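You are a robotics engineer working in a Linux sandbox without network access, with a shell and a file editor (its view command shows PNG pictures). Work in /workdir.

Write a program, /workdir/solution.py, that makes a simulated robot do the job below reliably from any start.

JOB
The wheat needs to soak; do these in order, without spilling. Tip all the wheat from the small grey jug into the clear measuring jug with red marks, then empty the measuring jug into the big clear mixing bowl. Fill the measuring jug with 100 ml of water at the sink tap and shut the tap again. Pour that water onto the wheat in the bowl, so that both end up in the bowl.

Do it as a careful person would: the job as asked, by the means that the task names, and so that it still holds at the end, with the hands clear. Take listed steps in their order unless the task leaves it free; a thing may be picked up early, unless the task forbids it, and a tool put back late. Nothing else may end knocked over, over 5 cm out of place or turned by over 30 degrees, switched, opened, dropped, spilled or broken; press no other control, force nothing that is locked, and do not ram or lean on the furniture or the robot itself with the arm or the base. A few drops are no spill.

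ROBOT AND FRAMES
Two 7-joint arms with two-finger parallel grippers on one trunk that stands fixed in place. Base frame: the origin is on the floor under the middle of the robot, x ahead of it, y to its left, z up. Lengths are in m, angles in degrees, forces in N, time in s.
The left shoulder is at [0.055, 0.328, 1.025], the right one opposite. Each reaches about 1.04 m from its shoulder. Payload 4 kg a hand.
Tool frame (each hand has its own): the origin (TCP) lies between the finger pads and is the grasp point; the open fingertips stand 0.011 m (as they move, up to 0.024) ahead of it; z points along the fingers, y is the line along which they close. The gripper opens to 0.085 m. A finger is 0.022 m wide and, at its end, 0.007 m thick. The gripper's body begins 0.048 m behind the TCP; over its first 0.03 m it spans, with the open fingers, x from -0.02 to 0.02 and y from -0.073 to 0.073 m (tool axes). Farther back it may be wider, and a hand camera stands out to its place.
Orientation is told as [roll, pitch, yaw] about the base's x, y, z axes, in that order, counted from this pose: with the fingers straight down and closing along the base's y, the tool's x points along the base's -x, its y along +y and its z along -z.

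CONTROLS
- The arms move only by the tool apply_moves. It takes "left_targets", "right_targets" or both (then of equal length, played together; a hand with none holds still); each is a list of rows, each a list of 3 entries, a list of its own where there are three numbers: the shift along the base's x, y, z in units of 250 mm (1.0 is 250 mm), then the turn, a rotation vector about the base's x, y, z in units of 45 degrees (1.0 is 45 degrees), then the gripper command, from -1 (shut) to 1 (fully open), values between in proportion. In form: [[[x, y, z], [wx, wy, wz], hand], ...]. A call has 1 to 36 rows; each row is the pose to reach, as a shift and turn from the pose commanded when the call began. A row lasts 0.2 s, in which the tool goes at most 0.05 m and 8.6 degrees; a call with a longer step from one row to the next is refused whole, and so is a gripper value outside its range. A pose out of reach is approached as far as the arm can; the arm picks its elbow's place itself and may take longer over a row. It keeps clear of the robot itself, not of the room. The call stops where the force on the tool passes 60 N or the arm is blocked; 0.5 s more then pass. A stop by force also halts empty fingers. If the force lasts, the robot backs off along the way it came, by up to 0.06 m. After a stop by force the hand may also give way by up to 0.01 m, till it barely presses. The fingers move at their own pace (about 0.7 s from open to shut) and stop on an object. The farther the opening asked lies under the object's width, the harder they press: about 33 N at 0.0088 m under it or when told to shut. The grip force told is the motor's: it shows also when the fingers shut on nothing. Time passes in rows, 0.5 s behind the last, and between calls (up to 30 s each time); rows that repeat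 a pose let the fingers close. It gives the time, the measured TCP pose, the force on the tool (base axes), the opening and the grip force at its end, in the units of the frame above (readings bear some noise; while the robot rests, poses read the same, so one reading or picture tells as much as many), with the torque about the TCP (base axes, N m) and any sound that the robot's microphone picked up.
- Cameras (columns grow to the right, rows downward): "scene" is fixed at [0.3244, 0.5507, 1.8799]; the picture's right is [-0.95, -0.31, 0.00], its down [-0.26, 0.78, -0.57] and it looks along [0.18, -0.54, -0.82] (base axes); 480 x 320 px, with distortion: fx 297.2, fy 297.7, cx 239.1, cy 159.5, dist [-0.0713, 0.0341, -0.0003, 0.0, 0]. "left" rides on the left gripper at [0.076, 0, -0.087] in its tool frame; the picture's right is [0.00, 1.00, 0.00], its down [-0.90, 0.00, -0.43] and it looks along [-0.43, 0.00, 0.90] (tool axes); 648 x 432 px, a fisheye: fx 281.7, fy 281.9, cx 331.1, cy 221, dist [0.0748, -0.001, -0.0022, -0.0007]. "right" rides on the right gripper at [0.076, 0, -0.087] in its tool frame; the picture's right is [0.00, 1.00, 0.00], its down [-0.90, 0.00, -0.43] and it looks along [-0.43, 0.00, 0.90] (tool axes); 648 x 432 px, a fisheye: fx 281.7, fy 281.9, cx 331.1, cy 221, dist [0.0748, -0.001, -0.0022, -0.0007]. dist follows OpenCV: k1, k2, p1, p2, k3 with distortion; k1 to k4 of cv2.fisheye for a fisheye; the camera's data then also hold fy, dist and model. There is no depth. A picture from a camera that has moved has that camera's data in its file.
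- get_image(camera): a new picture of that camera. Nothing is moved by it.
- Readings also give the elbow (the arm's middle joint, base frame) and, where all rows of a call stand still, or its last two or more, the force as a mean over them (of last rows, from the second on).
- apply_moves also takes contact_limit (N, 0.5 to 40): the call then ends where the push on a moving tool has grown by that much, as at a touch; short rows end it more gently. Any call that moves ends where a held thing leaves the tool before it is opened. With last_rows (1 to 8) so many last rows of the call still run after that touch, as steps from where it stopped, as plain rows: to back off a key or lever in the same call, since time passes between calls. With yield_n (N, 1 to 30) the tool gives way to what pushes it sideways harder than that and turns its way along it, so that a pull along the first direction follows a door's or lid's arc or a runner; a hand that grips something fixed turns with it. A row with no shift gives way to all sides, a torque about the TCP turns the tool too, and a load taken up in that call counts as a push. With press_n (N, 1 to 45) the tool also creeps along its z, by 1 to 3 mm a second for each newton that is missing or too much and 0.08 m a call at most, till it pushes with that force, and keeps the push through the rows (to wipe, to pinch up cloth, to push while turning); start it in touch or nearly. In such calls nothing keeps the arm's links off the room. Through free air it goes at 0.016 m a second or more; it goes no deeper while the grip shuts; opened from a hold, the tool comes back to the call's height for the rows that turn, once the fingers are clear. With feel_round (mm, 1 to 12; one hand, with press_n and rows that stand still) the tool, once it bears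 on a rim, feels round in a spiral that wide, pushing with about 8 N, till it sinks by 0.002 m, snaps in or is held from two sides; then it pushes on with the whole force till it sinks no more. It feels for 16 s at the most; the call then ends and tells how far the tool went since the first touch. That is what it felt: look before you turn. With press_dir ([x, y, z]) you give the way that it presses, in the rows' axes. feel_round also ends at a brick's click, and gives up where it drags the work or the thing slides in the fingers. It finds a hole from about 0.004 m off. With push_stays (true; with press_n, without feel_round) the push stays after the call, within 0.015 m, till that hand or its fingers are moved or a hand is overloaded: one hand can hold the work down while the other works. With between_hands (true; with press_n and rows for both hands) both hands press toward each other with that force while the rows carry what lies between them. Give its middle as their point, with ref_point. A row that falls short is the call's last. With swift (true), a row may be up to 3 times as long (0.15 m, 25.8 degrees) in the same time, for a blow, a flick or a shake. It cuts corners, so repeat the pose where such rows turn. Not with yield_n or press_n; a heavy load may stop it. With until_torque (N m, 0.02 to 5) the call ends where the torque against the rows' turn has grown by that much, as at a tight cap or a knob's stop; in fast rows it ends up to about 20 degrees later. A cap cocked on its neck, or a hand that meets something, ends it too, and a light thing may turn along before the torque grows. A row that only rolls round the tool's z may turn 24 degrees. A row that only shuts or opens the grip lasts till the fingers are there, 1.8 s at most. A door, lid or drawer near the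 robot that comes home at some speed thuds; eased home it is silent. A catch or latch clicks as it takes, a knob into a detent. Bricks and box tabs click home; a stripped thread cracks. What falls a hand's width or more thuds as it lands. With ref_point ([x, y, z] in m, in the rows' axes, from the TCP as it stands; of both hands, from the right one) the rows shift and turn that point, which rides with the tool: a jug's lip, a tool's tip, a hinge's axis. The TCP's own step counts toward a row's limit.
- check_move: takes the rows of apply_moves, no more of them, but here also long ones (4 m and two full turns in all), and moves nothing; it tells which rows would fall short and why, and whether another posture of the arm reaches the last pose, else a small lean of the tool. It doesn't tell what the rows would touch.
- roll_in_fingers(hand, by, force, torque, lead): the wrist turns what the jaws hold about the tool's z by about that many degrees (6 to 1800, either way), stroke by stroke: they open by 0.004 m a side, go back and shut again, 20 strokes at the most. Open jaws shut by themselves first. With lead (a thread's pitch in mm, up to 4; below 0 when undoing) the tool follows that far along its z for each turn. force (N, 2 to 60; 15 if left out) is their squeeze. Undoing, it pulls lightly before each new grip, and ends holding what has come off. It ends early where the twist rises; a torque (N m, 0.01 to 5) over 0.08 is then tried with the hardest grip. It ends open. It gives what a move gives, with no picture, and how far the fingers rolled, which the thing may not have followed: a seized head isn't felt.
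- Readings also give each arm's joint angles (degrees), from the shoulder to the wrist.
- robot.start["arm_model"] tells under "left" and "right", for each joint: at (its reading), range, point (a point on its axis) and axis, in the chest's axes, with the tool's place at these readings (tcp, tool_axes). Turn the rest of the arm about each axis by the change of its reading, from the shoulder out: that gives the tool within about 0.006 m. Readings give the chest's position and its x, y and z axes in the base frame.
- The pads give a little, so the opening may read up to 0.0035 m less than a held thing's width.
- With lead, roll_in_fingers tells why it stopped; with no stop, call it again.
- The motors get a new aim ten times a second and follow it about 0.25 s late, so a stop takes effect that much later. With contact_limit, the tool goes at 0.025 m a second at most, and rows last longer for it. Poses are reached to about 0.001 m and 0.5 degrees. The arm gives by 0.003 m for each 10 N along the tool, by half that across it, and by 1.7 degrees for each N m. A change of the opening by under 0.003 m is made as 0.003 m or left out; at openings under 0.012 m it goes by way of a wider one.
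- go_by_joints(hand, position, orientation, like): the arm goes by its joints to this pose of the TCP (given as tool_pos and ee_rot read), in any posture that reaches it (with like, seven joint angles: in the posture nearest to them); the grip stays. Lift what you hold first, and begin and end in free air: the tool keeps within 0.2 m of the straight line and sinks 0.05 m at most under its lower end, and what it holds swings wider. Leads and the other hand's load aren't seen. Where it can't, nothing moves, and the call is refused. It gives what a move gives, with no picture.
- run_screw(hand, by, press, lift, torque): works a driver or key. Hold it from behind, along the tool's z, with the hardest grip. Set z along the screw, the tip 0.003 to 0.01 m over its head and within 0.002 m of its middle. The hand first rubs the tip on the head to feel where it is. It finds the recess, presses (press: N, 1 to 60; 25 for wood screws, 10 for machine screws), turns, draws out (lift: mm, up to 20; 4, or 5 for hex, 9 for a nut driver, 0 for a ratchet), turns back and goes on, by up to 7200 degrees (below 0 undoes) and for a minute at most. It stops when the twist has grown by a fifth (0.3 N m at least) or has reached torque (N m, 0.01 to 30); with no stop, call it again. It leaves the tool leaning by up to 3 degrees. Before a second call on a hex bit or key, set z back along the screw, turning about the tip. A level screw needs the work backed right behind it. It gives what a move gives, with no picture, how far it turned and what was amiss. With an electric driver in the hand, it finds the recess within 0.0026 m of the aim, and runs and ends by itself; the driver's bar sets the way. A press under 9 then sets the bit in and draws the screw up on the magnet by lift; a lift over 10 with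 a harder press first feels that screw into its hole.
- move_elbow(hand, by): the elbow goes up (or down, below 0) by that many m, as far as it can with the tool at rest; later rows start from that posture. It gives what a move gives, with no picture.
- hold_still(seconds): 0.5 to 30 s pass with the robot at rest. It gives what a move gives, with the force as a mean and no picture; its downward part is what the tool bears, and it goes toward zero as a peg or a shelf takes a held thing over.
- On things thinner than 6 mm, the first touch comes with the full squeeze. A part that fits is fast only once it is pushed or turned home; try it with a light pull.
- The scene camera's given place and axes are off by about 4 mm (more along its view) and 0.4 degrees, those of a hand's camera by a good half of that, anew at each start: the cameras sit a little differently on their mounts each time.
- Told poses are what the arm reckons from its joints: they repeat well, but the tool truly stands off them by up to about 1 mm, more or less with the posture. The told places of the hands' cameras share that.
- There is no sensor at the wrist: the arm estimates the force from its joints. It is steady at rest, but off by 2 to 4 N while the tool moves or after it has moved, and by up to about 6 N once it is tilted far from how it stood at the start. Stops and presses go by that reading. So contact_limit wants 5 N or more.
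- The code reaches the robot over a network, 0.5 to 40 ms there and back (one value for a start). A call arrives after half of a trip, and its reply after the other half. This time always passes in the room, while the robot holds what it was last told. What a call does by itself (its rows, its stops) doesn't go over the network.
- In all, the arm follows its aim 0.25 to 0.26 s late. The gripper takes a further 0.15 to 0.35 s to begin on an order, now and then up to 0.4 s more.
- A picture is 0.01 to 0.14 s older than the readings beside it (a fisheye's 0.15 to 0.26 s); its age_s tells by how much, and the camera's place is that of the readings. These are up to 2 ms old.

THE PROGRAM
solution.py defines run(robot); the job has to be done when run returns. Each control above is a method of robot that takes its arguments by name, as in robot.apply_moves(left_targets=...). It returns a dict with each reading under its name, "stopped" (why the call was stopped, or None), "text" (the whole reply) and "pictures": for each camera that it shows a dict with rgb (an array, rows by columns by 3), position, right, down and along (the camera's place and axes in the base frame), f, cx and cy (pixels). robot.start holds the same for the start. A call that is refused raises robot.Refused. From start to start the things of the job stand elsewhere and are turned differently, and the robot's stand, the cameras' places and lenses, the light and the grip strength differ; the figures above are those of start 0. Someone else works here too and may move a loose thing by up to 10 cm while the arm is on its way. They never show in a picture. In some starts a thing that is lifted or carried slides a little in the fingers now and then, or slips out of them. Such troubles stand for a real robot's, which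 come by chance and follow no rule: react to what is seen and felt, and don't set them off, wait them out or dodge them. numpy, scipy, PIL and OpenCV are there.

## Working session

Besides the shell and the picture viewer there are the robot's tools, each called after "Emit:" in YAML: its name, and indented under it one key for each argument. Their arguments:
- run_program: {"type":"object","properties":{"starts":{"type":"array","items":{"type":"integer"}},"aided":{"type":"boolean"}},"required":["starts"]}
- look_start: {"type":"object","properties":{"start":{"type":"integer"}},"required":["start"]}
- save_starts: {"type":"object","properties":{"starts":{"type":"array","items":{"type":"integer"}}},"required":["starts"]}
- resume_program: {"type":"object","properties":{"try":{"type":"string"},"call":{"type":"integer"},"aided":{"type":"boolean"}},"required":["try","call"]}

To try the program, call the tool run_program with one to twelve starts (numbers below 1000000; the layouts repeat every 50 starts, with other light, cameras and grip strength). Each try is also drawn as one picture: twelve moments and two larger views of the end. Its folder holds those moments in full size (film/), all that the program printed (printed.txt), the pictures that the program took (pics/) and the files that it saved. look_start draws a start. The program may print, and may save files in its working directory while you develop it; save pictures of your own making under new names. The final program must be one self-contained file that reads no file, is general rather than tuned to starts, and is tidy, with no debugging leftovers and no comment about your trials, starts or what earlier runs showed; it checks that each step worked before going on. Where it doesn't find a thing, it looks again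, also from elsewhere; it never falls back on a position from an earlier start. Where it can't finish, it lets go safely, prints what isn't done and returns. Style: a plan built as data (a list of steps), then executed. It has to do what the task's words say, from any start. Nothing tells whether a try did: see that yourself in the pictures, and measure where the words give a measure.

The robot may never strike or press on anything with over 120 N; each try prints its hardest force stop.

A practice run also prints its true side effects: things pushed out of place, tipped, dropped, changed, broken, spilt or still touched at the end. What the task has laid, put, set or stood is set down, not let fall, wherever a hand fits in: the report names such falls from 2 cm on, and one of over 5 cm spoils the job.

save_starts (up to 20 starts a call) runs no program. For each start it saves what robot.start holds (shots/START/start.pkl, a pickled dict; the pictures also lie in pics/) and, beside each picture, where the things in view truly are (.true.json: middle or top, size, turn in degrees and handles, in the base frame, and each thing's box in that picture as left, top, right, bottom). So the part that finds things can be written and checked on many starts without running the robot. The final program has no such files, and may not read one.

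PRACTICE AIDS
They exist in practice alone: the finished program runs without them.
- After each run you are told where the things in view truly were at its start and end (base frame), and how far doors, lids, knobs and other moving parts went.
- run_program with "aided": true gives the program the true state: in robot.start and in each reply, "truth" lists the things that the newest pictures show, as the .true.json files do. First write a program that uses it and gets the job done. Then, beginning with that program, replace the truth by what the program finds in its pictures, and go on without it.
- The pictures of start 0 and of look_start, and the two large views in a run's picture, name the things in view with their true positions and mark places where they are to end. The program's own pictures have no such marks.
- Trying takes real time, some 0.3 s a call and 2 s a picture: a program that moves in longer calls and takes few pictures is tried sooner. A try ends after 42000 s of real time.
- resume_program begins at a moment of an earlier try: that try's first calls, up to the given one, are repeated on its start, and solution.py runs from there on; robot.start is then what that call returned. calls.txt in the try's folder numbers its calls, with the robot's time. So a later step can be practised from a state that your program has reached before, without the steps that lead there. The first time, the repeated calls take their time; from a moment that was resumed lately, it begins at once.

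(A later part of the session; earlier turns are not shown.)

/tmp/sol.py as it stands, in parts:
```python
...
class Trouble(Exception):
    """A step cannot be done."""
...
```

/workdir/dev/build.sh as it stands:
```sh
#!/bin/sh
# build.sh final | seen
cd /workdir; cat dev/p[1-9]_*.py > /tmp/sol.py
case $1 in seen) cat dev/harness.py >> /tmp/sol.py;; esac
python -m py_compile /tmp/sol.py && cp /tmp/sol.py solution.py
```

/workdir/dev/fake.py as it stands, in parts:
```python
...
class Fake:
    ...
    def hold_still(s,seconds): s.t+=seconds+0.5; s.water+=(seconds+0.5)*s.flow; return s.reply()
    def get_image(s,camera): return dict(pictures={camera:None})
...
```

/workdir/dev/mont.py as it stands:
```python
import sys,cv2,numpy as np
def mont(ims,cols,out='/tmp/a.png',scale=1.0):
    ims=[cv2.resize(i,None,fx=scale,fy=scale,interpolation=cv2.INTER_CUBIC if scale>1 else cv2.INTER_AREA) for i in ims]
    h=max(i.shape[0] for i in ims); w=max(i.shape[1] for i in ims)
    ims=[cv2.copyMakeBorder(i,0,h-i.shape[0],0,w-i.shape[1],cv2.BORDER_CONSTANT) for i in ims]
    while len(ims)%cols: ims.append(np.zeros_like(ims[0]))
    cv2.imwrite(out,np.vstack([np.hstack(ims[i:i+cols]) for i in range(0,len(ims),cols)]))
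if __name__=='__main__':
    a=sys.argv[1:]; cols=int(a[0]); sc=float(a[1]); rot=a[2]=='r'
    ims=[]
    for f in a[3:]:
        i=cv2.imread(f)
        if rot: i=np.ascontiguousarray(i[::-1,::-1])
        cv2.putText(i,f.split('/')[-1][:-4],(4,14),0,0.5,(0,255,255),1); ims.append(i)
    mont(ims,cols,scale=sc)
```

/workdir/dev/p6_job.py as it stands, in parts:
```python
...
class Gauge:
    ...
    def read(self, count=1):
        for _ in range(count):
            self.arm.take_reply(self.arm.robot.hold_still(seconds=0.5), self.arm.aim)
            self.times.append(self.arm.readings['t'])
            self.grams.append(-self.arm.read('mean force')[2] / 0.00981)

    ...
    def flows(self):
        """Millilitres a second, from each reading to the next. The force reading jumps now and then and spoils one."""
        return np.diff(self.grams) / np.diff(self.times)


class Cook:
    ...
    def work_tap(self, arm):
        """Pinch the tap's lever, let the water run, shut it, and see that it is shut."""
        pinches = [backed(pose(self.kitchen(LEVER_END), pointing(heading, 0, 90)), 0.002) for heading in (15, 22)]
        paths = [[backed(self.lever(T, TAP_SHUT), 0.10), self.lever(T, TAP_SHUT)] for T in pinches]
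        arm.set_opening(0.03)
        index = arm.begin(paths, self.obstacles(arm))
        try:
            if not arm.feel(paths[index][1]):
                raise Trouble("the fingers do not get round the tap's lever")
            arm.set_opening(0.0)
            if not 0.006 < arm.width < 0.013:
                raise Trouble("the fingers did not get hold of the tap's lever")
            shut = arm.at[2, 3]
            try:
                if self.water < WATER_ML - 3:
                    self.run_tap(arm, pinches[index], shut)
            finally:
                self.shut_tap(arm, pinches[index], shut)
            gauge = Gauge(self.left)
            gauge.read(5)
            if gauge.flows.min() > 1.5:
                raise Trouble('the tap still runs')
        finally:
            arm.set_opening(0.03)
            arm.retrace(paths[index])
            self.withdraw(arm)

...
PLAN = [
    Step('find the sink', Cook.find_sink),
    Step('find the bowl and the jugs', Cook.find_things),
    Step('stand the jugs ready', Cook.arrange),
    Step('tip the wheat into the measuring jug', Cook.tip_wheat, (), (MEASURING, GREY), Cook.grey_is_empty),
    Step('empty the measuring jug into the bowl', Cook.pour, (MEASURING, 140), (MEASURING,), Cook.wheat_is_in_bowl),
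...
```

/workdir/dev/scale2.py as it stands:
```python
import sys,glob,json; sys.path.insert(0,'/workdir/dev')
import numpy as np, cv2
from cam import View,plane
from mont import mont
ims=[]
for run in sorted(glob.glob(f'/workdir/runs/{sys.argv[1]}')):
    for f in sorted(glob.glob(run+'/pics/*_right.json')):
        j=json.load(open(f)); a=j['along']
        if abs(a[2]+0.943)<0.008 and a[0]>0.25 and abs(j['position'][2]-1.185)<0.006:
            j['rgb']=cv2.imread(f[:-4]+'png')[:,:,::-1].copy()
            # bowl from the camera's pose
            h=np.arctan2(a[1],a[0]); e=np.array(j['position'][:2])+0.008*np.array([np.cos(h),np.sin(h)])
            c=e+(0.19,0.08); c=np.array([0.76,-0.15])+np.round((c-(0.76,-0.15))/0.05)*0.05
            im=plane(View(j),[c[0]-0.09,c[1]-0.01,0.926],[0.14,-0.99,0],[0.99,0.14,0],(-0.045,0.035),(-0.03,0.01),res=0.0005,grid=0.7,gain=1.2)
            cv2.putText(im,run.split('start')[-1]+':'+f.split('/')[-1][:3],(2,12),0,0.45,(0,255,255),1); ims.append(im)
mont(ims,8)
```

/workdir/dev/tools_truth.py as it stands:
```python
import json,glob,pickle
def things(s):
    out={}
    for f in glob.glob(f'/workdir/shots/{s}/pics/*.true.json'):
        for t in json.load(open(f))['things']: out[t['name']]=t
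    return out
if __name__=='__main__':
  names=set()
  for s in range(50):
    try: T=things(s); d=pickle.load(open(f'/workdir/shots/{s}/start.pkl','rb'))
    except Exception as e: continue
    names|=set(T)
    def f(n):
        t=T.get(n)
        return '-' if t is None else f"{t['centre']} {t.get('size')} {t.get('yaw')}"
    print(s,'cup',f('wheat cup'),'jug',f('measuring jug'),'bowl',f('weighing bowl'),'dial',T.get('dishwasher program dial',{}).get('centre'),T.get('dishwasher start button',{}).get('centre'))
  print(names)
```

View /tmp/a.png

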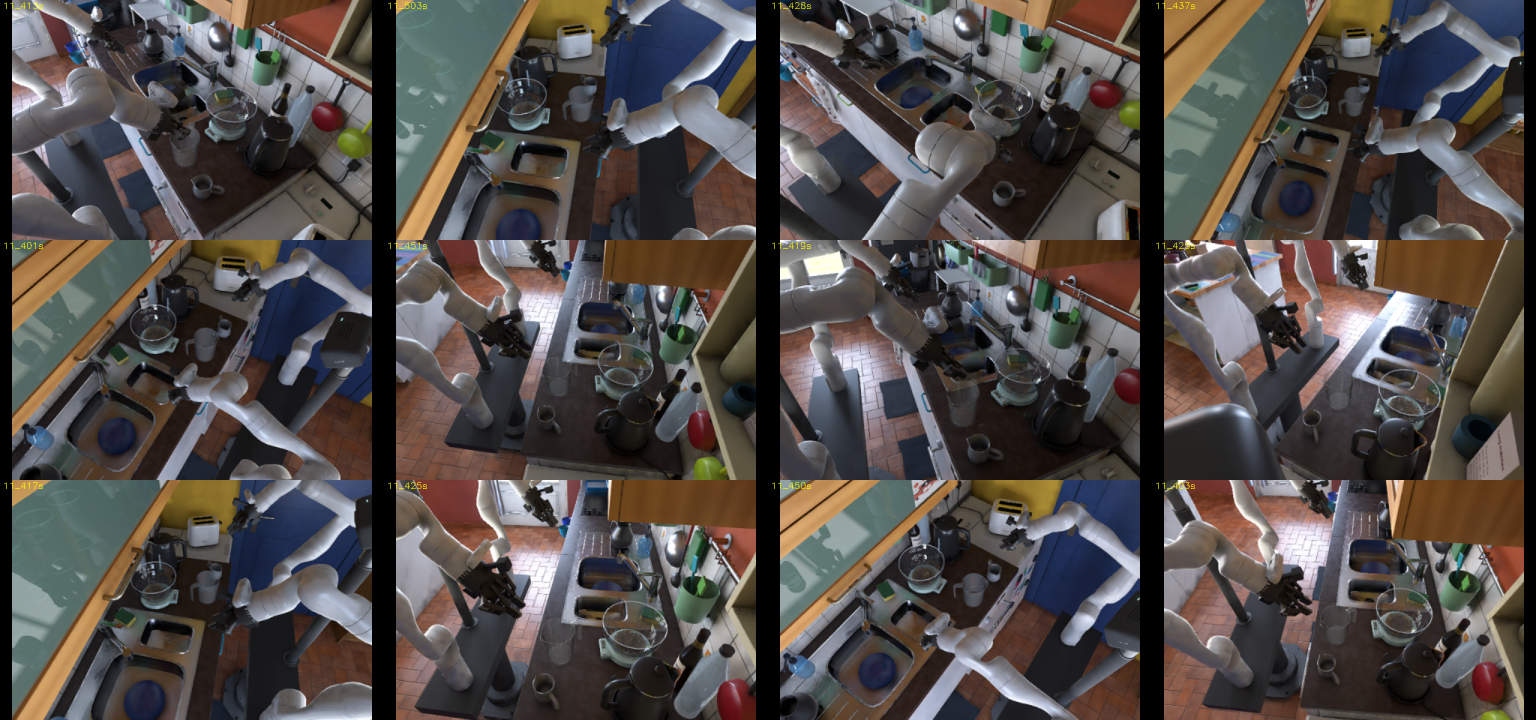

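```bash
cd /workdir && cp solution.py /workdir/dev/passed_024.txt && python - <<'E'
p='dev/p1_geometry.py'; s=open(p).read()
head='''"""Soak the wheat: tip it into the measuring jug and on into the bowl, then add 100 ml of water from the tap.

The hands' cameras find the sink, the bowl and the jugs by their outlines. The right hand pours with the grey jug and
works the tap; the left hand holds the measuring jug. PLAN, at the end of the file, lists the steps and their checks.
"""
'''
open(p,'w').write(head+s)
p='dev/p6_job.py'; s=open(p).read()
old='"""Millilitres a second, from each reading to the next. The force reading jumps now and then and spoils one."""'
assert old in s
open(p,'w').write(s.replace(old,'"""Millilitres a second, from each reading to the next, so that a jump of the force reading spoils only one."""'))
E
dev/build.sh final && diff solution.py dev/passed_024.txt; python -m pyflakes solution.py 2>&1 | head; awk '{ if (length($0)>m) m=length($0) } END {print m}' solution.py
```

```text
1,5d0
< """Soak the wheat: tip it into the measuring jug and on into the bowl, then add 100 ml of water from the tap.
< 
< The hands' cameras find the sink, the bowl and the jugs by their outlines. The right hand pours with the grey jug and
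< works the tap; the left hand holds the measuring jug. PLAN, at the end of the file, lists the steps and their checks.
< """
790c785
<         """Millilitres a second, from each reading to the next, so that a jump of the force reading spoils only one."""
---
>         """Millilitres a second, from each reading to the next. The force reading jumps now and then and spoils one."""
python3.13: No module named pyflakes
147
```

Emit:
run_program:
  starts: [255,256,257,258,259,260,261,262,263,264,265,266]

```text
start 255: the program ran to its end; ended at 417 s after 182 calls; force stops 0; side effects: none; picture: runs/025_start255/film.png
truly, at the start (base frame, m): wheat cup middle [0.499, -0.41, 0.941], turned -70.0 degrees; measuring jug middle [0.46, -0.17, 0.975], turned 112.0 degrees; weighing bowl middle [0.76, -0.2, 0.996], turned -90.0 degrees; dishwasher program dial middle [0.373, -0.25, 0.777], turned to 0.0 degrees (shut 0.0, open 240.0); tare button middle [0.664, -0.245, 0.926], slid to -0.0 (shut 0.0, open 0.003); kettle switch middle [0.704, -0.361, 0.941], turned to 0.0 degrees (shut 0.0, open 14.0); dishwasher start button middle [0.382, -0.5, 0.771], slid to -0.0 (shut 0.0, open 0.002); dishwasher power button middle [0.382, -0.15, 0.771], slid to -0.0 (shut 0.0, open 0.002); kettle lid middle [0.779, -0.442, 1.118], turned to -0.0 degrees (shut 0.0, open 82.0); kettle middle [0.752, -0.448, 1.017], turned -165.0 degrees
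truly, at the end (base frame, m): wheat cup middle [0.481, -0.442, 0.941], turned -48.0 degrees; measuring jug middle [0.501, -0.243, 0.975], turned 41.0 degrees; weighing bowl middle [0.76, -0.2, 0.996], turned -90.0 degrees; kettle lid middle [0.779, -0.442, 1.118], turned to -0.0 degrees (shut 0.0, open 82.0); kettle switch middle [0.704, -0.361, 0.941], turned to 0.0 degrees (shut 0.0, open 14.0); postcard middle [0.635, -0.185, 1.6], turned -90.0 degrees; right lower cupboard flap middle [0.639, 0.253, 1.636], turned to 0.0 degrees (shut 0.0, open 85.0); tare button middle [0.664, -0.245, 0.926], slid to -0.0 (shut 0.0, open 0.003)
truly, parts that move: dishwasher program dial turns from 0 (shut) to 240 (open) degrees: 0 at the start, 0 to 0 on the way, 0 at the end; tare button slides from 0 (shut) to 3 (open) mm: -0 at the start, -0 to -0 on the way, -0 at the end; kettle switch turns from 0 (shut) to 14 (open) degrees: 0 at the start, 0 to 0 on the way, 0 at the end; dishwasher start button slides from 0 (shut) to 2 (open) mm: -0 at the start, -0 to -0 on the way, -0 at the end; dishwasher power button slides from 0 (shut) to 2 (open) mm: -0 at the start, -0 to -0 on the way, -0 at the end; kettle lid turns from 0 (shut) to 82 (open) degrees: -0 at the start, -0 to -0 on the way, -0 at the end; right lower cupboard flap turns from 0 (shut) to 85 (open) degrees: 0 at the start, 0 to 0 on the way, 0 at the end; washer lid turns from 0 (shut) to 95 (open) degrees: -0 at the start, -0 to -0 on the way, -0 at the end
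done: find the sink
done: find the bowl and the jugs
done: stand the jugs ready
done: tip the wheat into the measuring jug
done: empty the measuring jug into the bowl
done: draw the water and shut the tap
done: pour the water onto the wheat
done: put the jugs down and take the hands away

start 256: the program ran to its end; ended at 407 s after 174 calls; force stops 0; side effects: none; picture: runs/025_start256/film.png
truly, at the start (base frame, m): wheat cup middle [0.592, -0.344, 0.941], turned 49.0 degrees; measuring jug middle [0.563, -0.137, 0.975], turned -129.0 degrees; weighing bowl middle [0.86, -0.1, 0.996], turned -90.0 degrees; dishwasher start button middle [0.482, -0.4, 0.771], slid to -0.0 (shut 0.0, open 0.002); dishwasher program dial middle [0.473, -0.15, 0.777], turned to 0.0 degrees (shut 0.0, open 240.0)
truly, at the end (base frame, m): wheat cup middle [0.582, -0.34, 0.941], turned -47.0 degrees; measuring jug middle [0.599, -0.141, 0.975], turned 41.0 degrees; weighing bowl middle [0.86, -0.1, 0.996], turned -90.0 degrees; kettle lid middle [0.879, -0.342, 1.118], turned to -0.0 degrees (shut 0.0, open 82.0); postcard middle [0.735, -0.085, 1.6], turned -90.0 degrees; kettle switch middle [0.804, -0.261, 0.941], turned to 0.0 degrees (shut 0.0, open 14.0); right lower cupboard flap middle [0.739, 0.353, 1.636], turned to 0.0 degrees (shut 0.0, open 85.0); tare button middle [0.764, -0.145, 0.926], slid to -0.0 (shut 0.0, open 0.003)
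truly, parts that move: dishwasher start button slides from 0 (shut) to 2 (open) mm: -0 at the start, -0 to -0 on the way, -0 at the end; dishwasher program dial turns from 0 (shut) to 240 (open) degrees: 0 at the start, 0 to 0 on the way, 0 at the end; kettle lid turns from 0 (shut) to 82 (open) degrees: -0 at the start, -0 to -0 on the way, -0 at the end; kettle switch turns from 0 (shut) to 14 (open) degrees: 0 at the start, 0 to 0 on the way, 0 at the end; tare button slides from 0 (shut) to 3 (open) mm: -0 at the start, -0 to -0 on the way, -0 at the end; right lower cupboard flap turns from 0 (shut) to 85 (open) degrees: 0 at the start, 0 to 0 on the way, 0 at the end; toaster lever slides from 0 (shut) to 70 (open) mm: -0 at the start, -0 to -0 on the way, -0 at the end; washer lid turns from 0 (shut) to 95 (open) degrees: -0 at the start, -0 to -0 on the way, -0 at the end
done: find the sink
done: find the bowl and the jugs
done: stand the jugs ready
done: tip the wheat into the measuring jug
done: empty the measuring jug into the bowl
done: draw the water and shut the tap
done: pour the water onto the wheat
done: put the jugs down and take the hands away

start 257: the program ran to its end; ended at 437 s after 187 calls; force stops 0; side effects: none; picture: runs/025_start257/film.png
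truly, at the start (base frame, m): wheat cup middle [0.441, -0.458, 0.941], turned 20.0 degrees; measuring jug middle [0.477, -0.146, 0.975], turned 132.0 degrees; weighing bowl middle [0.76, -0.15, 0.996], turned -90.0 degrees; dishwasher start button middle [0.382, -0.45, 0.771], slid to -0.0 (shut 0.0, open 0.002); dishwasher program dial middle [0.373, -0.2, 0.777], turned to 0.0 degrees (shut 0.0, open 240.0); kettle switch middle [0.704, -0.311, 0.941], turned to 0.0 degrees (shut 0.0, open 14.0); tare button middle [0.664, -0.195, 0.926], slid to -0.0 (shut 0.0, open 0.003); kettle lid middle [0.779, -0.392, 1.118], turned to -0.0 degrees (shut 0.0, open 82.0); kettle middle [0.752, -0.398, 1.017], turned -165.0 degrees; dishwasher power button middle [0.382, -0.1, 0.771], slid to -0.0 (shut 0.0, open 0.002)
truly, at the end (base frame, m): wheat cup middle [0.476, -0.402, 0.941], turned -69.0 degrees; measuring jug middle [0.5, -0.194, 0.975], turned 42.0 degrees; weighing bowl middle [0.76, -0.15, 0.996], turned -90.0 degrees; kettle lid middle [0.779, -0.392, 1.118], turned to -0.0 degrees (shut 0.0, open 82.0); kettle switch middle [0.704, -0.311, 0.941], turned to 0.0 degrees (shut 0.0, open 14.0); postcard middle [0.635, -0.135, 1.6], turned -90.0 degrees; right lower cupboard flap middle [0.639, 0.303, 1.636], turned to 0.0 degrees (shut 0.0, open 85.0); tare button middle [0.664, -0.195, 0.926], slid to -0.0 (shut 0.0, open 0.003)
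truly, parts that move: dishwasher start button slides from 0 (shut) to 2 (open) mm: -0 at the start, -0 to -0 on the way, -0 at the end; dishwasher program dial turns from 0 (shut) to 240 (open) degrees: 0 at the start, 0 to 0 on the way, 0 at the end; kettle switch turns from 0 (shut) to 14 (open) degrees: 0 at the start, 0 to 0 on the way, 0 at the end; tare button slides from 0 (shut) to 3 (open) mm: -0 at the start, -0 to -0 on the way, -0 at the end; kettle lid turns from 0 (shut) to 82 (open) degrees: -0 at the start, -0 to -0 on the way, -0 at the end; dishwasher power button slides from 0 (shut) to 2 (open) mm: -0 at the start, -0 to -0 on the way, -0 at the end; right lower cupboard flap turns from 0 (shut) to 85 (open) degrees: 0 at the start, 0 to 0 on the way, 0 at the end; toaster lever slides from 0 (shut) to 70 (open) mm: -0 at the start, -0 to -0 on the way, -0 at the end
done: find the sink
done: find the bowl and the jugs
done: stand the jugs ready
done: tip the wheat into the measuring jug
done: empty the measuring jug into the bowl
done: draw the water and shut the tap
done: pour the water onto the wheat
done: put the jugs down and take the hands away

start 258: the program ran to its end; ended at 410 s after 176 calls; force stops 0; side effects: none; picture: runs/025_start258/film.png
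truly, at the start (base frame, m): wheat cup middle [0.504, -0.494, 0.941], turned -51.0 degrees; measuring jug middle [0.532, -0.173, 0.975], turned -84.0 degrees; weighing bowl middle [0.76, -0.2, 0.996], turned -90.0 degrees; dishwasher program dial middle [0.373, -0.25, 0.777], turned to 0.0 degrees (shut 0.0, open 240.0); tare button middle [0.664, -0.245, 0.926], slid to -0.0 (shut 0.0, open 0.003); kettle switch middle [0.704, -0.361, 0.941], turned to 0.0 degrees (shut 0.0, open 14.0); dishwasher start button middle [0.382, -0.5, 0.771], slid to -0.0 (shut 0.0, open 0.002); dishwasher power button middle [0.382, -0.15, 0.771], slid to -0.0 (shut 0.0, open 0.002); kettle lid middle [0.779, -0.442, 1.118], turned to -0.0 degrees (shut 0.0, open 82.0); kettle middle [0.752, -0.448, 1.017], turned -165.0 degrees
truly, at the end (base frame, m): wheat cup middle [0.48, -0.446, 0.941], turned -46.0 degrees; measuring jug middle [0.502, -0.246, 0.975], turned 43.0 degrees; weighing bowl middle [0.76, -0.2, 0.996], turned -90.0 degrees; kettle lid middle [0.779, -0.442, 1.118], turned to -0.0 degrees (shut 0.0, open 82.0); kettle switch middle [0.704, -0.361, 0.941], turned to 0.0 degrees (shut 0.0, open 14.0); postcard middle [0.635, -0.185, 1.6], turned -90.0 degrees; right lower cupboard flap middle [0.639, 0.253, 1.636], turned to 0.0 degrees (shut 0.0, open 85.0); tare button middle [0.664, -0.245, 0.926], slid to -0.0 (shut 0.0, open 0.003)
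truly, parts that move: dishwasher program dial turns from 0 (shut) to 240 (open) degrees: 0 at the start, 0 to 0 on the way, 0 at the end; tare button slides from 0 (shut) to 3 (open) mm: -0 at the start, -0 to -0 on the way, -0 at the end; kettle switch turns from 0 (shut) to 14 (open) degrees: 0 at the start, 0 to 0 on the way, 0 at the end; dishwasher start button slides from 0 (shut) to 2 (open) mm: -0 at the start, -0 to -0 on the way, -0 at the end; dishwasher power button slides from 0 (shut) to 2 (open) mm: -0 at the start, -0 to -0 on the way, -0 at the end; kettle lid turns from 0 (shut) to 82 (open) degrees: -0 at the start, -0 to -0 on the way, -0 at the end; right lower cupboard flap turns from 0 (shut) to 85 (open) degrees: 0 at the start, 0 to 0 on the way, 0 at the end; washer lid turns from 0 (shut) to 95 (open) degrees: -0 at the start, -0 to -0 on the way, -0 at the end
done: find the sink
done: find the bowl and the jugs
done: stand the jugs ready
done: tip the wheat into the measuring jug
done: empty the measuring jug into the bowl
done: draw the water and shut the tap
done: pour the water onto the wheat
done: put the jugs down and take the hands away

start 259: the program ran to its end; ended at 438 s after 187 calls; force stops 0; side effects: none; picture: runs/025_start259/film.png
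truly, at the start (base frame, m): wheat cup middle [0.44, -0.397, 0.941], turned -93.0 degrees; measuring jug middle [0.487, -0.161, 0.975], turned -54.0 degrees; weighing bowl middle [0.76, -0.2, 0.996], turned -90.0 degrees; dishwasher program dial middle [0.373, -0.25, 0.777], turned to 0.0 degrees (shut 0.0, open 240.0); tare button middle [0.664, -0.245, 0.926], slid to -0.0 (shut 0.0, open 0.003); kettle switch middle [0.704, -0.361, 0.941], turned to 0.0 degrees (shut 0.0, open 14.0); dishwasher start button middle [0.382, -0.5, 0.771], slid to -0.0 (shut 0.0, open 0.002); dishwasher power button middle [0.382, -0.15, 0.771], slid to -0.0 (shut 0.0, open 0.002); kettle lid middle [0.779, -0.442, 1.118], turned to -0.0 degrees (shut 0.0, open 82.0); kettle middle [0.752, -0.448, 1.017], turned -165.0 degrees
truly, at the end (base frame, m): wheat cup middle [0.488, -0.437, 0.941], turned -43.0 degrees; measuring jug middle [0.49, -0.237, 0.975], turned 41.0 degrees; weighing bowl middle [0.76, -0.2, 0.996], turned -90.0 degrees; kettle lid middle [0.779, -0.442, 1.118], turned to -0.0 degrees (shut 0.0, open 82.0); kettle switch middle [0.704, -0.361, 0.941], turned to 0.0 degrees (shut 0.0, open 14.0); right lower cupboard flap middle [0.639, 0.253, 1.636], turned to 0.0 degrees (shut 0.0, open 85.0); tare button middle [0.664, -0.245, 0.926], slid to -0.0 (shut 0.0, open 0.003)
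truly, parts that move: dishwasher program dial turns from 0 (shut) to 240 (open) degrees: 0 at the start, 0 to 0 on the way, 0 at the end; tare button slides from 0 (shut) to 3 (open) mm: -0 at the start, -0 to -0 on the way, -0 at the end; kettle switch turns from 0 (shut) to 14 (open) degrees: 0 at the start, 0 to 0 on the way, 0 at the end; dishwasher start button slides from 0 (shut) to 2 (open) mm: -0 at the start, -0 to -0 on the way, -0 at the end; dishwasher power button slides from 0 (shut) to 2 (open) mm: -0 at the start, -0 to -0 on the way, -0 at the end; kettle lid turns from 0 (shut) to 82 (open) degrees: -0 at the start, -0 to -0 on the way, -0 at the end; right lower cupboard flap turns from 0 (shut) to 85 (open) degrees: 0 at the start, 0 to 0 on the way, 0 at the end; washer lid turns from 0 (shut) to 95 (open) degrees: -0 at the start, -0 to -0 on the way, -0 at the end
done: find the sink
done: find the bowl and the jugs
done: stand the jugs ready
done: tip the wheat into the measuring jug
done: empty the measuring jug into the bowl
done: draw the water and shut the tap
done: pour the water onto the wheat
done: put the jugs down and take the hands away

start 260: the program ran to its end; ended at 417 s after 177 calls; force stops 0; side effects: none; picture: runs/025_start260/film.png
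truly, at the start (base frame, m): wheat cup middle [0.449, -0.511, 0.941], turned -118.0 degrees; measuring jug middle [0.52, -0.288, 0.975], turned -84.0 degrees; weighing bowl middle [0.76, -0.2, 0.996], turned -90.0 degrees; dishwasher start button middle [0.382, -0.5, 0.771], slid to -0.0 (shut 0.0, open 0.002); blue door handle middle [0.212, -1.004, 1.04], turned to -0.0 degrees (shut 0.0, open 40.0)
truly, at the end (base frame, m): wheat cup middle [0.482, -0.444, 0.941], turned -47.0 degrees; measuring jug middle [0.491, -0.24, 0.975], turned 35.0 degrees; weighing bowl middle [0.76, -0.2, 0.996], turned -90.0 degrees; kettle lid middle [0.779, -0.442, 1.118], turned to -0.0 degrees (shut 0.0, open 82.0); kettle switch middle [0.704, -0.361, 0.941], turned to 0.0 degrees (shut 0.0, open 14.0); postcard middle [0.635, -0.185, 1.6], turned -90.0 degrees; right lower cupboard flap middle [0.639, 0.253, 1.636], turned to 0.0 degrees (shut 0.0, open 85.0); tare button middle [0.664, -0.245, 0.926], slid to -0.0 (shut 0.0, open 0.003)
truly, parts that move: dishwasher start button slides from 0 (shut) to 2 (open) mm: -0 at the start, -0 to -0 on the way, -0 at the end; blue door handle turns from 0 (shut) to 40 (open) degrees: -0 at the start, -0 to -0 on the way, -0 at the end; kettle lid turns from 0 (shut) to 82 (open) degrees: -0 at the start, -0 to -0 on the way, -0 at the end; kettle switch turns from 0 (shut) to 14 (open) degrees: 0 at the start, 0 to 0 on the way, 0 at the end; tare button slides from 0 (shut) to 3 (open) mm: -0 at the start, -0 to -0 on the way, -0 at the end; right lower cupboard flap turns from 0 (shut) to 85 (open) degrees: 0 at the start, 0 to 0 on the way, 0 at the end; dishwasher program dial turns from 0 (shut) to 240 (open) degrees: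 0 at the start, 0 to 0 on the way, 0 at the end; washer lid turns from 0 (shut) to 95 (open) degrees: -0 at the start, -0 to -0 on the way, -0 at the end
done: find the sink
done: find the bowl and the jugs
done: stand the jugs ready
done: tip the wheat into the measuring jug
done: empty the measuring jug into the bowl
done: draw the water and shut the tap
done: pour the water onto the wheat
done: put the jugs down and take the hands away

start 261: the program ran to its end; ended at 510 s after 219 calls; force stops 0; side effects: none; picture: runs/025_start261/film.png
truly, at the start (base frame, m): wheat cup middle [0.56, -0.437, 0.941], turned -79.0 degrees; measuring jug middle [0.547, -0.166, 0.975], turned -58.0 degrees; weighing bowl middle [0.86, -0.2, 0.996], turned -90.0 degrees; blue door handle middle [0.312, -1.004, 1.04], turned to -0.0 degrees (shut 0.0, open 40.0); dishwasher start button middle [0.482, -0.5, 0.771], slid to -0.0 (shut 0.0, open 0.002)
truly, at the end (base frame, m): wheat cup middle [0.583, -0.442, 0.941], turned -48.0 degrees; measuring jug middle [0.602, -0.242, 0.975], turned 41.0 degrees; weighing bowl middle [0.86, -0.2, 0.996], turned -90.0 degrees; kettle lid middle [0.879, -0.442, 1.118], turned to -0.0 degrees (shut 0.0, open 82.0); postcard middle [0.735, -0.185, 1.6], turned -90.0 degrees; kettle switch middle [0.804, -0.361, 0.941], turned to 0.0 degrees (shut 0.0, open 14.0); right lower cupboard flap middle [0.739, 0.253, 1.636], turned to 0.0 degrees (shut 0.0, open 85.0); tare button middle [0.764, -0.245, 0.926], slid to -0.0 (shut 0.0, open 0.003)
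truly, parts that move: blue door handle turns from 0 (shut) to 40 (open) degrees: -0 at the start, -0 to -0 on the way, -0 at the end; dishwasher start button slides from 0 (shut) to 2 (open) mm: -0 at the start, -0 to -0 on the way, -0 at the end; kettle lid turns from 0 (shut) to 82 (open) degrees: -0 at the start, -0 to -0 on the way, -0 at the end; kettle switch turns from 0 (shut) to 14 (open) degrees: 0 at the start, 0 to 0 on the way, 0 at the end; right lower cupboard flap turns from 0 (shut) to 85 (open) degrees: 0 at the start, 0 to 0 on the way, 0 at the end; tare button slides from 0 (shut) to 3 (open) mm: -0 at the start, -0 to -0 on the way, -0 at the end; dishwasher program dial turns from 0 (shut) to 240 (open) degrees: 0 at the start, 0 to 0 on the way, 0 at the end; kitchen tap spout turns from -15 (shut) to 55 (open) degrees: -0 at the start, -0.4 to -0 on the way, 0 at the end
done: find the sink
done: find the bowl and the jugs
done: stand the jugs ready
done: tip the wheat into the measuring jug
done: empty the measuring jug into the bowl
trouble (draw the water and shut the tap): the tap still runs
done: draw the water and shut the tap
done: pour the water onto the wheat
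done: put the jugs down and take the hands away

start 262: the program ran to its end; ended at 420 s after 183 calls; force stops 0; side effects: none; picture: runs/025_start262/film.png
truly, at the start (base frame, m): wheat cup middle [0.6, -0.346, 0.941], turned 87.0 degrees; measuring jug middle [0.598, -0.145, 0.975], turned -47.0 degrees; weighing bowl middle [0.86, -0.2, 0.996], turned -90.0 degrees; dishwasher program dial middle [0.473, -0.25, 0.777], turned to 0.0 degrees (shut 0.0, open 240.0); dishwasher start button middle [0.482, -0.5, 0.771], slid to -0.0 (shut 0.0, open 0.002); dishwasher power button middle [0.482, -0.15, 0.771], slid to -0.0 (shut 0.0, open 0.002); tare button middle [0.764, -0.245, 0.926], slid to -0.0 (shut 0.0, open 0.003)
truly, at the end (base frame, m): wheat cup middle [0.581, -0.444, 0.941], turned -47.0 degrees; measuring jug middle [0.602, -0.245, 0.975], turned 41.0 degrees; weighing bowl middle [0.86, -0.2, 0.996], turned -90.0 degrees; kettle lid middle [0.879, -0.442, 1.118], turned to -0.0 degrees (shut 0.0, open 82.0); kettle switch middle [0.804, -0.361, 0.941], turned to 0.0 degrees (shut 0.0, open 14.0); right lower cupboard flap middle [0.739, 0.253, 1.636], turned to 0.0 degrees (shut 0.0, open 85.0); tare button middle [0.764, -0.245, 0.926], slid to -0.0 (shut 0.0, open 0.003)
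truly, parts that move: dishwasher program dial turns from 0 (shut) to 240 (open) degrees: 0 at the start, 0 to 0 on the way, 0 at the end; dishwasher start button slides from 0 (shut) to 2 (open) mm: -0 at the start, -0 to -0 on the way, -0 at the end; dishwasher power button slides from 0 (shut) to 2 (open) mm: -0 at the start, -0 to -0 on the way, -0 at the end; tare button slides from 0 (shut) to 3 (open) mm: -0 at the start, -0 to -0 on the way, -0 at the end; kettle lid turns from 0 (shut) to 82 (open) degrees: -0 at the start, -0 to -0 on the way, -0 at the end; kettle switch turns from 0 (shut) to 14 (open) degrees: 0 at the start, 0 to 0 on the way, 0 at the end; right lower cupboard flap turns from 0 (shut) to 85 (open) degrees: 0 at the start, 0 to 0 on the way, 0 at the end; washer lid turns from 0 (shut) to 95 (open) degrees: -0 at the start, -0 to -0 on the way, -0 at the end
done: find the sink
done: find the bowl and the jugs
done: stand the jugs ready
done: tip the wheat into the measuring jug
done: empty the measuring jug into the bowl
done: draw the water and shut the tap
done: pour the water onto the wheat
done: put the jugs down and take the hands away

start 263: the program ran to its end; ended at 416 s after 179 calls; force stops 0; side effects: none; picture: runs/025_start263/film.png
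truly, at the start (base frame, m): wheat cup middle [0.5, -0.426, 0.941], turned 102.0 degrees; measuring jug middle [0.51, -0.239, 0.975], turned -12.0 degrees; weighing bowl middle [0.76, -0.15, 0.996], turned -90.0 degrees; dishwasher start button middle [0.382, -0.45, 0.771], slid to -0.0 (shut 0.0, open 0.002); dishwasher program dial middle [0.373, -0.2, 0.777], turned to 0.0 degrees (shut 0.0, open 240.0); kettle switch middle [0.704, -0.311, 0.941], turned to 0.0 degrees (shut 0.0, open 14.0); tare button middle [0.664, -0.195, 0.926], slid to -0.0 (shut 0.0, open 0.003); kettle lid middle [0.779, -0.392, 1.118], turned to -0.0 degrees (shut 0.0, open 82.0); kettle middle [0.752, -0.398, 1.017], turned -165.0 degrees; dishwasher power button middle [0.382, -0.1, 0.771], slid to -0.0 (shut 0.0, open 0.002)
truly, at the end (base frame, m): wheat cup middle [0.487, -0.393, 0.941], turned -45.0 degrees; measuring jug middle [0.5, -0.191, 0.975], turned 38.0 degrees; weighing bowl middle [0.76, -0.15, 0.996], turned -90.0 degrees; kettle lid middle [0.779, -0.392, 1.118], turned to -0.0 degrees (shut 0.0, open 82.0); kettle switch middle [0.704, -0.311, 0.941], turned to 0.0 degrees (shut 0.0, open 14.0); postcard middle [0.635, -0.135, 1.6], turned -90.0 degrees; right lower cupboard flap middle [0.639, 0.303, 1.636], turned to 0.0 degrees (shut 0.0, open 85.0); tare button middle [0.664, -0.195, 0.926], slid to -0.0 (shut 0.0, open 0.003)
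truly, parts that move: dishwasher start button slides from 0 (shut) to 2 (open) mm: -0 at the start, -0 to -0 on the way, -0 at the end; dishwasher program dial turns from 0 (shut) to 240 (open) degrees: 0 at the start, 0 to 0 on the way, 0 at the end; kettle switch turns from 0 (shut) to 14 (open) degrees: 0 at the start, 0 to 0 on the way, 0 at the end; tare button slides from 0 (shut) to 3 (open) mm: -0 at the start, -0 to -0 on the way, -0 at the end; kettle lid turns from 0 (shut) to 82 (open) degrees: -0 at the start, -0 to -0 on the way, -0 at the end; dishwasher power button slides from 0 (shut) to 2 (open) mm: -0 at the start, -0 to -0 on the way, -0 at the end; right lower cupboard flap turns from 0 (shut) to 85 (open) degrees: 0 at the start, 0 to 0 on the way, 0 at the end; washer lid turns from 0 (shut) to 95 (open) degrees: -0 at the start, -0 to -0 on the way, -0 at the end
done: find the sink
done: find the bowl and the jugs
done: stand the jugs ready
done: tip the wheat into the measuring jug
done: empty the measuring jug into the bowl
done: draw the water and shut the tap
done: pour the water onto the wheat
done: put the jugs down and take the hands away

start 264: the program ran to its end; ended at 409 s after 181 calls; force stops 0; side effects: none; picture: runs/025_start264/film.png
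truly, at the start (base frame, m): wheat cup middle [0.553, -0.501, 0.941], turned -73.0 degrees; measuring jug middle [0.498, -0.179, 0.975], turned -10.0 degrees; weighing bowl middle [0.76, -0.2, 0.996], turned -90.0 degrees; dishwasher start button middle [0.382, -0.5, 0.771], slid to -0.0 (shut 0.0, open 0.002); blue door handle middle [0.212, -1.004, 1.04], turned to -0.0 degrees (shut 0.0, open 40.0)
truly, at the end (base frame, m): wheat cup middle [0.482, -0.444, 0.941], turned -45.0 degrees; measuring jug middle [0.495, -0.243, 0.975], turned 34.0 degrees; weighing bowl middle [0.76, -0.2, 0.996], turned -90.0 degrees; kettle lid middle [0.779, -0.442, 1.118], turned to -0.0 degrees (shut 0.0, open 82.0); kettle switch middle [0.704, -0.361, 0.941], turned to 0.0 degrees (shut 0.0, open 14.0); postcard middle [0.635, -0.185, 1.6], turned -90.0 degrees; right lower cupboard flap middle [0.639, 0.253, 1.636], turned to 0.0 degrees (shut 0.0, open 85.0); tare button middle [0.664, -0.245, 0.926], slid to -0.0 (shut 0.0, open 0.003)
truly, parts that move: dishwasher start button slides from 0 (shut) to 2 (open) mm: -0 at the start, -0 to -0 on the way, -0 at the end; blue door handle turns from 0 (shut) to 40 (open) degrees: -0 at the start, -0 to -0 on the way, -0 at the end; kettle lid turns from 0 (shut) to 82 (open) degrees: -0 at the start, -0 to -0 on the way, -0 at the end; kettle switch turns from 0 (shut) to 14 (open) degrees: 0 at the start, 0 to 0 on the way, 0 at the end; tare button slides from 0 (shut) to 3 (open) mm: -0 at the start, -0 to -0 on the way, -0 at the end; right lower cupboard flap turns from 0 (shut) to 85 (open) degrees: 0 at the start, 0 to 0 on the way, 0 at the end; dishwasher program dial turns from 0 (shut) to 240 (open) degrees: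 0 at the start, 0 to 0 on the way, 0 at the end; washer lid turns from 0 (shut) to 95 (open) degrees: -0 at the start, -0 to -0 on the way, -0 at the end
done: find the sink
done: find the bowl and the jugs
done: stand the jugs ready
done: tip the wheat into the measuring jug
done: empty the measuring jug into the bowl
done: draw the water and shut the tap
done: pour the water onto the wheat
done: put the jugs down and take the hands away

start 265: the program ran to its end; ended at 433 s after 186 calls; force stops 0; side effects: none; picture: runs/025_start265/film.png
truly, at the start (base frame, m): wheat cup middle [0.373, -0.436, 0.941], turned 113.0 degrees; measuring jug middle [0.443, -0.196, 0.975], turned 82.0 degrees; weighing bowl middle [0.71, -0.2, 0.996], turned -90.0 degrees; dishwasher start button middle [0.332, -0.5, 0.771], slid to -0.0 (shut 0.0, open 0.002); toaster lever middle [0.533, -0.847, 0.966], slid to -0.0 (shut 0.0, open 0.07); blue door handle middle [0.162, -1.004, 1.04], turned to -0.0 degrees (shut 0.0, open 40.0); toaster middle [0.561, -0.835, 0.933], turned -68.0 degrees; toaster browning dial middle [0.465, -0.907, 0.881], turned to 100.0 degrees (shut 0.0, open 250.0); washer lid middle [0.547, -0.774, 0.837], turned to -0.0 degrees (shut 0.0, open 95.0); lunch plate middle [0.63, 0.31, 0.768], turned -111.0 degrees
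truly, at the end (base frame, m): wheat cup middle [0.432, -0.442, 0.941], turned -46.0 degrees; measuring jug middle [0.451, -0.243, 0.975], turned 43.0 degrees; weighing bowl middle [0.71, -0.2, 0.996], turned -90.0 degrees; kettle lid middle [0.729, -0.442, 1.118], turned to -0.0 degrees (shut 0.0, open 82.0); kettle switch middle [0.654, -0.361, 0.941], turned to 0.0 degrees (shut 0.0, open 14.0); right lower cupboard flap middle [0.589, 0.253, 1.636], turned to 0.0 degrees (shut 0.0, open 85.0); tare button middle [0.614, -0.245, 0.926], slid to -0.0 (shut 0.0, open 0.003)
truly, parts that move: dishwasher start button slides from 0 (shut) to 2 (open) mm: -0 at the start, -0 to -0 on the way, -0 at the end; toaster lever slides from 0 (shut) to 70 (open) mm: -0 at the start, -0 to -0 on the way, -0 at the end; blue door handle turns from 0 (shut) to 40 (open) degrees: -0 at the start, -0 to -0 on the way, -0 at the end; toaster browning dial turns from 0 (shut) to 250 (open) degrees: 100 at the start, 100 to 100 on the way, 100 at the end; washer lid turns from 0 (shut) to 95 (open) degrees: -0 at the start, -0 to -0 on the way, -0 at the end; kettle lid turns from 0 (shut) to 82 (open) degrees: -0 at the start, -0 to -0 on the way, -0 at the end; kettle switch turns from 0 (shut) to 14 (open) degrees: 0 at the start, 0 to 0 on the way, 0 at the end; tare button slides from 0 (shut) to 3 (open) mm: -0 at the start, -0 to -0 on the way, -0 at the end
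done: find the sink
done: find the bowl and the jugs
done: stand the jugs ready
done: tip the wheat into the measuring jug
done: empty the measuring jug into the bowl
done: draw the water and shut the tap
done: pour the water onto the wheat
done: put the jugs down and take the hands away

start 266: the program ran to its end; ended at 385 s after 161 calls; force stops 0; side effects: none; picture: runs/025_start266/film.png
truly, at the start (base frame, m): wheat cup middle [0.5, -0.431, 0.941], turned 70.0 degrees; measuring jug middle [0.498, -0.23, 0.975], turned 34.0 degrees; weighing bowl middle [0.76, -0.2, 0.996], turned -90.0 degrees; dishwasher program dial middle [0.373, -0.25, 0.777], turned to 0.0 degrees (shut 0.0, open 240.0); tare button middle [0.664, -0.245, 0.926], slid to -0.0 (shut 0.0, open 0.003); kettle switch middle [0.704, -0.361, 0.941], turned to 0.0 degrees (shut 0.0, open 14.0); dishwasher start button middle [0.382, -0.5, 0.771], slid to -0.0 (shut 0.0, open 0.002); dishwasher power button middle [0.382, -0.15, 0.771], slid to -0.0 (shut 0.0, open 0.002); kettle lid middle [0.779, -0.442, 1.118], turned to -0.0 degrees (shut 0.0, open 82.0); kettle middle [0.752, -0.448, 1.017], turned -165.0 degrees
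truly, at the end (base frame, m): wheat cup middle [0.481, -0.443, 0.941], turned -42.0 degrees; measuring jug middle [0.486, -0.239, 0.975], turned 40.0 degrees; weighing bowl middle [0.76, -0.2, 0.996], turned -90.0 degrees; kettle lid middle [0.779, -0.442, 1.118], turned to -0.0 degrees (shut 0.0, open 82.0); postcard middle [0.635, -0.185, 1.6], turned -90.0 degrees; kettle switch middle [0.704, -0.361, 0.941], turned to 0.0 degrees (shut 0.0, open 14.0); right lower cupboard flap middle [0.639, 0.253, 1.636], turned to 0.0 degrees (shut 0.0, open 85.0); tare button middle [0.664, -0.245, 0.926], slid to -0.0 (shut 0.0, open 0.003)
truly, parts that move: dishwasher program dial turns from 0 (shut) to 240 (open) degrees: 0 at the start, 0 to 0 on the way, 0 at the end; tare button slides from 0 (shut) to 3 (open) mm: -0 at the start, -0 to -0 on the way, -0 at the end; kettle switch turns from 0 (shut) to 14 (open) degrees: 0 at the start, 0 to 0 on the way, 0 at the end; dishwasher start button slides from 0 (shut) to 2 (open) mm: -0 at the start, -0 to -0 on the way, -0 at the end; dishwasher power button slides from 0 (shut) to 2 (open) mm: -0 at the start, -0 to -0 on the way, -0 at the end; kettle lid turns from 0 (shut) to 82 (open) degrees: -0 at the start, -0 to -0 on the way, -0 at the end; right lower cupboard flap turns from 0 (shut) to 85 (open) degrees: 0 at the start, 0 to 0 on the way, 0 at the end; washer lid turns from 0 (shut) to 95 (open) degrees: -0 at the start, -0 to -0 on the way, -0 at the end
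done: find the sink
done: find the bowl and the jugs
done: stand the jugs ready
done: tip the wheat into the measuring jug
done: empty the measuring jug into the bowl
done: draw the water and shut the tap
done: pour the water onto the wheat
done: put the jugs down and take the hands away
```

```bash
cd /workdir && python dev/scale2.py '025*'; grep -n "" runs/025_start261/calls.txt | sed -n '125,200p' | cut -c1-170
```

```text
125:125 298.1 s apply_moves
126:126 299.2 s apply_moves
127:127 300.2 s hold_still
128:128 301.2 s hold_still
129:129 302.2 s hold_still
130:130 303.2 s hold_still
131:131 304.3 s hold_still
132:132 305.4 s apply_moves
133:133 306.3 s apply_moves
134:134 307.2 s apply_moves
135:135 310.0 s apply_moves
136:136 311.0 s hold_still
137:137 312.0 s hold_still
138:138 313.0 s hold_still
139:139 314.0 s hold_still
140:140 315.0 s hold_still
141:141 317.3 s apply_moves
142:142 321.1 s go_by_joints
143:143 324.7 s go_by_joints
144:144 328.6 s apply_moves
145:145 330.7 s apply_moves
146:146 333.5 s go_by_joints
147:147 333.5 s get_image
148:148 340.4 s apply_moves
149:149 344.1 s apply_moves
150:150 346.1 s apply_moves
151:151 347.4 s apply_moves
152:152 349.9 s apply_moves
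153:153 349.9 s get_image
154:154 352.4 s apply_moves
155:155 355.8 s go_by_joints
156:156 358.8 s go_by_joints
157:157 362.0 s go_by_joints
158:158 364.9 s go_by_joints
159:159 366.2 s apply_moves
160:160 366.2 s get_image
161:161 368.5 s apply_moves
162:162 368.5 s get_image
163:163 370.1 s apply_moves
164:164 372.9 s apply_moves
165:165 374.8 s apply_moves
166:166 374.8 s get_image
167:167 382.3 s apply_moves
168:168 384.7 s go_by_joints
169:169 387.4 s go_by_joints
170:170 387.4 s get_image
171:171 393.0 s go_by_joints
172:172 393.0 s get_image
173:173 399.5 s apply_moves
174:174 403.2 s apply_moves
175:175 406.7 s go_by_joints
176:176 410.6 s go_by_joints
177:177 415.3 s apply_moves
178:178 417.4 s apply_moves
179:179 418.4 s apply_moves
180:180 419.3 s apply_moves
181:181 421.4 s apply_moves
182:182 422.4 s hold_still
183:183 423.4 s hold_still
184:184 424.4 s hold_still
185:185 425.4 s hold_still
186:186 426.4 s hold_still
187:187 428.8 s apply_moves
188:188 433.0 s go_by_joints
189:189 436.2 s go_by_joints
190:190 440.9 s apply_moves
191:191 443.1 s apply_moves
192:192 446.6 s go_by_joints
193:193 449.3 s go_by_joints
194:194 449.3 s get_image
195:195 453.9 s get_image
196:196 457.8 s apply_moves
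197:197 459.3 s apply_moves
198:198 461.6 s apply_moves
199:199 463.1 s apply_moves
200:200 464.8 s apply_moves
```

View /tmp/a.png

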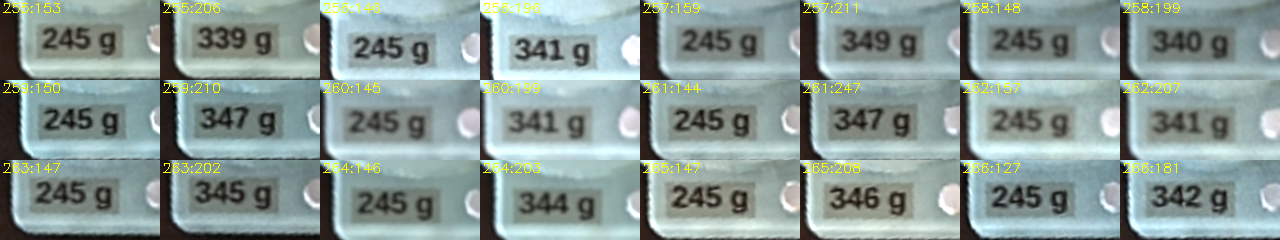

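```bash
cd /workdir && cp solution.py dev/passed_025.txt && cat > solution.py <<'E'
def run(robot):
    for i in range(14):
        r = robot.hold_still(seconds=0.5)
        print(round(r['t'], 2), round(-r['left_mean force'][2] / 0.00981, 1), r['left_mean force'], r.get('sound'))
    robot.get_image(camera='left')
    robot.get_image(camera='right')
E
```

```text
(no output)
```

Emit:
resume_program:
  try: "025_start261"
  call: 135

```text
start 261: the program ran to its end; ended at 324 s after 16 calls; force stops 0; side effects: none; picture: runs/026_start261/film.png
truly, at the start (base frame, m): wheat cup middle [0.56, -0.437, 0.941], turned -79.0 degrees; measuring jug middle [0.547, -0.166, 0.975], turned -58.0 degrees; weighing bowl middle [0.86, -0.2, 0.996], turned -90.0 degrees; blue door handle middle [0.312, -1.004, 1.04], turned to -0.0 degrees (shut 0.0, open 40.0); dishwasher start button middle [0.482, -0.5, 0.771], slid to -0.0 (shut 0.0, open 0.002)
truly, at the end (base frame, m): wheat cup middle [0.583, -0.442, 0.941], turned -48.0 degrees; measuring jug middle [0.829, 0.24, 0.922], turned 81.0 degrees; weighing bowl middle [0.86, -0.2, 0.996], turned -90.0 degrees; kitchen tap middle [0.977, 0.11, 1.041], turned to -0.0 degrees (shut 0.0, open 28.0); kitchen tap spout middle [0.925, 0.155, 1.009], turned to -0.0 degrees (shut -15.0, open 55.0); lunch plate middle [0.78, 0.31, 0.768], turned -111.0 degrees; ladle middle [1.06, 0.085, 1.195], turned 0.0 degrees; sponge middle [0.975, -0.02, 0.919]; steel sieve middle [1.051, 0.2, 1.215], turned -180.0 degrees; soap dispenser middle [0.99, 0.515, 0.978], turned -140.0 degrees; scrubbing pad middle [1.066, 0.005, 1.262], turned 82.0 degrees; soap pump middle [0.982, 0.524, 1.092],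 slid to -0.0 (shut 0.0, open 0.013); black jug middle [0.846, 0.667, 0.975], turned -50.0 degrees; spatula middle [1.019, -0.163, 1.218], turned -91.0 degrees; kitchen scale middle [0.849, -0.202, 0.917], turned -82.0 degrees; hanging cup middle [1.035, -0.2, 1.243], turned -90.0 degrees
truly, parts that move: blue door handle turns from 0 (shut) to 40 (open) degrees: -0 at the start, -0 to -0 on the way, -0 at the end; dishwasher start button slides from 0 (shut) to 2 (open) mm: -0 at the start, -0 to -0 on the way, -0 at the end; kettle lid turns from 0 (shut) to 82 (open) degrees: -0 at the start, -0 to -0 on the way, -0 at the end; kettle switch turns from 0 (shut) to 14 (open) degrees: 0 at the start, 0 to 0 on the way, 0 at the end; right lower cupboard flap turns from 0 (shut) to 85 (open) degrees: 0 at the start, 0 to 0 on the way, 0 at the end; tare button slides from 0 (shut) to 3 (open) mm: -0 at the start, -0 to -0 on the way, -0 at the end; dishwasher power button slides from 0 (shut) to 2 (open) mm: -0 at the start, -0 to -0 on the way, -0 at the end; dishwasher program dial turns from 0 (shut) to 240 (open) degrees: 0 at the start, 0 to 0 on the way, 0 at the end
311.0 504.6 [0.86, -2.18, -4.95] None
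312.0 508.7 [0.88, -2.21, -4.99] None
313.0 511.7 [0.85, -2.24, -5.02] None
314.0 514.8 [0.82, -2.21, -5.05] None
315.0 516.8 [0.8, -2.21, -5.07] None
316.0 516.8 [0.79, -2.21, -5.07] None
317.0 518.9 [0.79, -2.2, -5.09] None
318.0 521.9 [0.76, -2.2, -5.12] None
319.0 524.0 [0.72, -2.21, -5.14] None
320.0 524.0 [0.71, -2.21, -5.14] None
321.0 524.0 [0.7, -2.19, -5.14] None
322.0 524.0 [0.69, -2.2, -5.14] None
323.0 527.0 [0.69, -2.19, -5.17] None
324.0 526.0 [0.68, -2.2, -5.16] None
```

```bash
cd /workdir && python - <<'E'
p='dev/p6_job.py'; s=open(p).read()
old="""            if gauge.flows.min() > 1.5:
                raise Trouble('the tap still runs')
"""
new="""            while gauge.flows.min() > 1.5:  # a creep of the force reading dies away, a flow does not
                if len(gauge.times) > 12:
                    raise Trouble('the tap still runs')
                gauge.read()
"""
if old in s: open(p,'w').write(s.replace(old,new))
E
dev/build.sh final && diff solution.py dev/passed_025.txt; wc -l solution.py; cd dev && OMP_NUM_THREADS=1 timeout 500 python fake.py 17 2>&1 | tail -12
```

```text
1196,1199c1196,1197
<             while gauge.flows.min() > 1.5:  # a creep of the force reading dies away, a flow does not
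<                 if len(gauge.times) > 12:
<                     raise Trouble('the tap still runs')
<                 gauge.read()
---
>             if gauge.flows.min() > 1.5:
>                 raise Trouble('the tap still runs')
1281 solution.py
17 ok t 315 shifts 2 noway 0 swing 33.4 water 82 cpu 11
```

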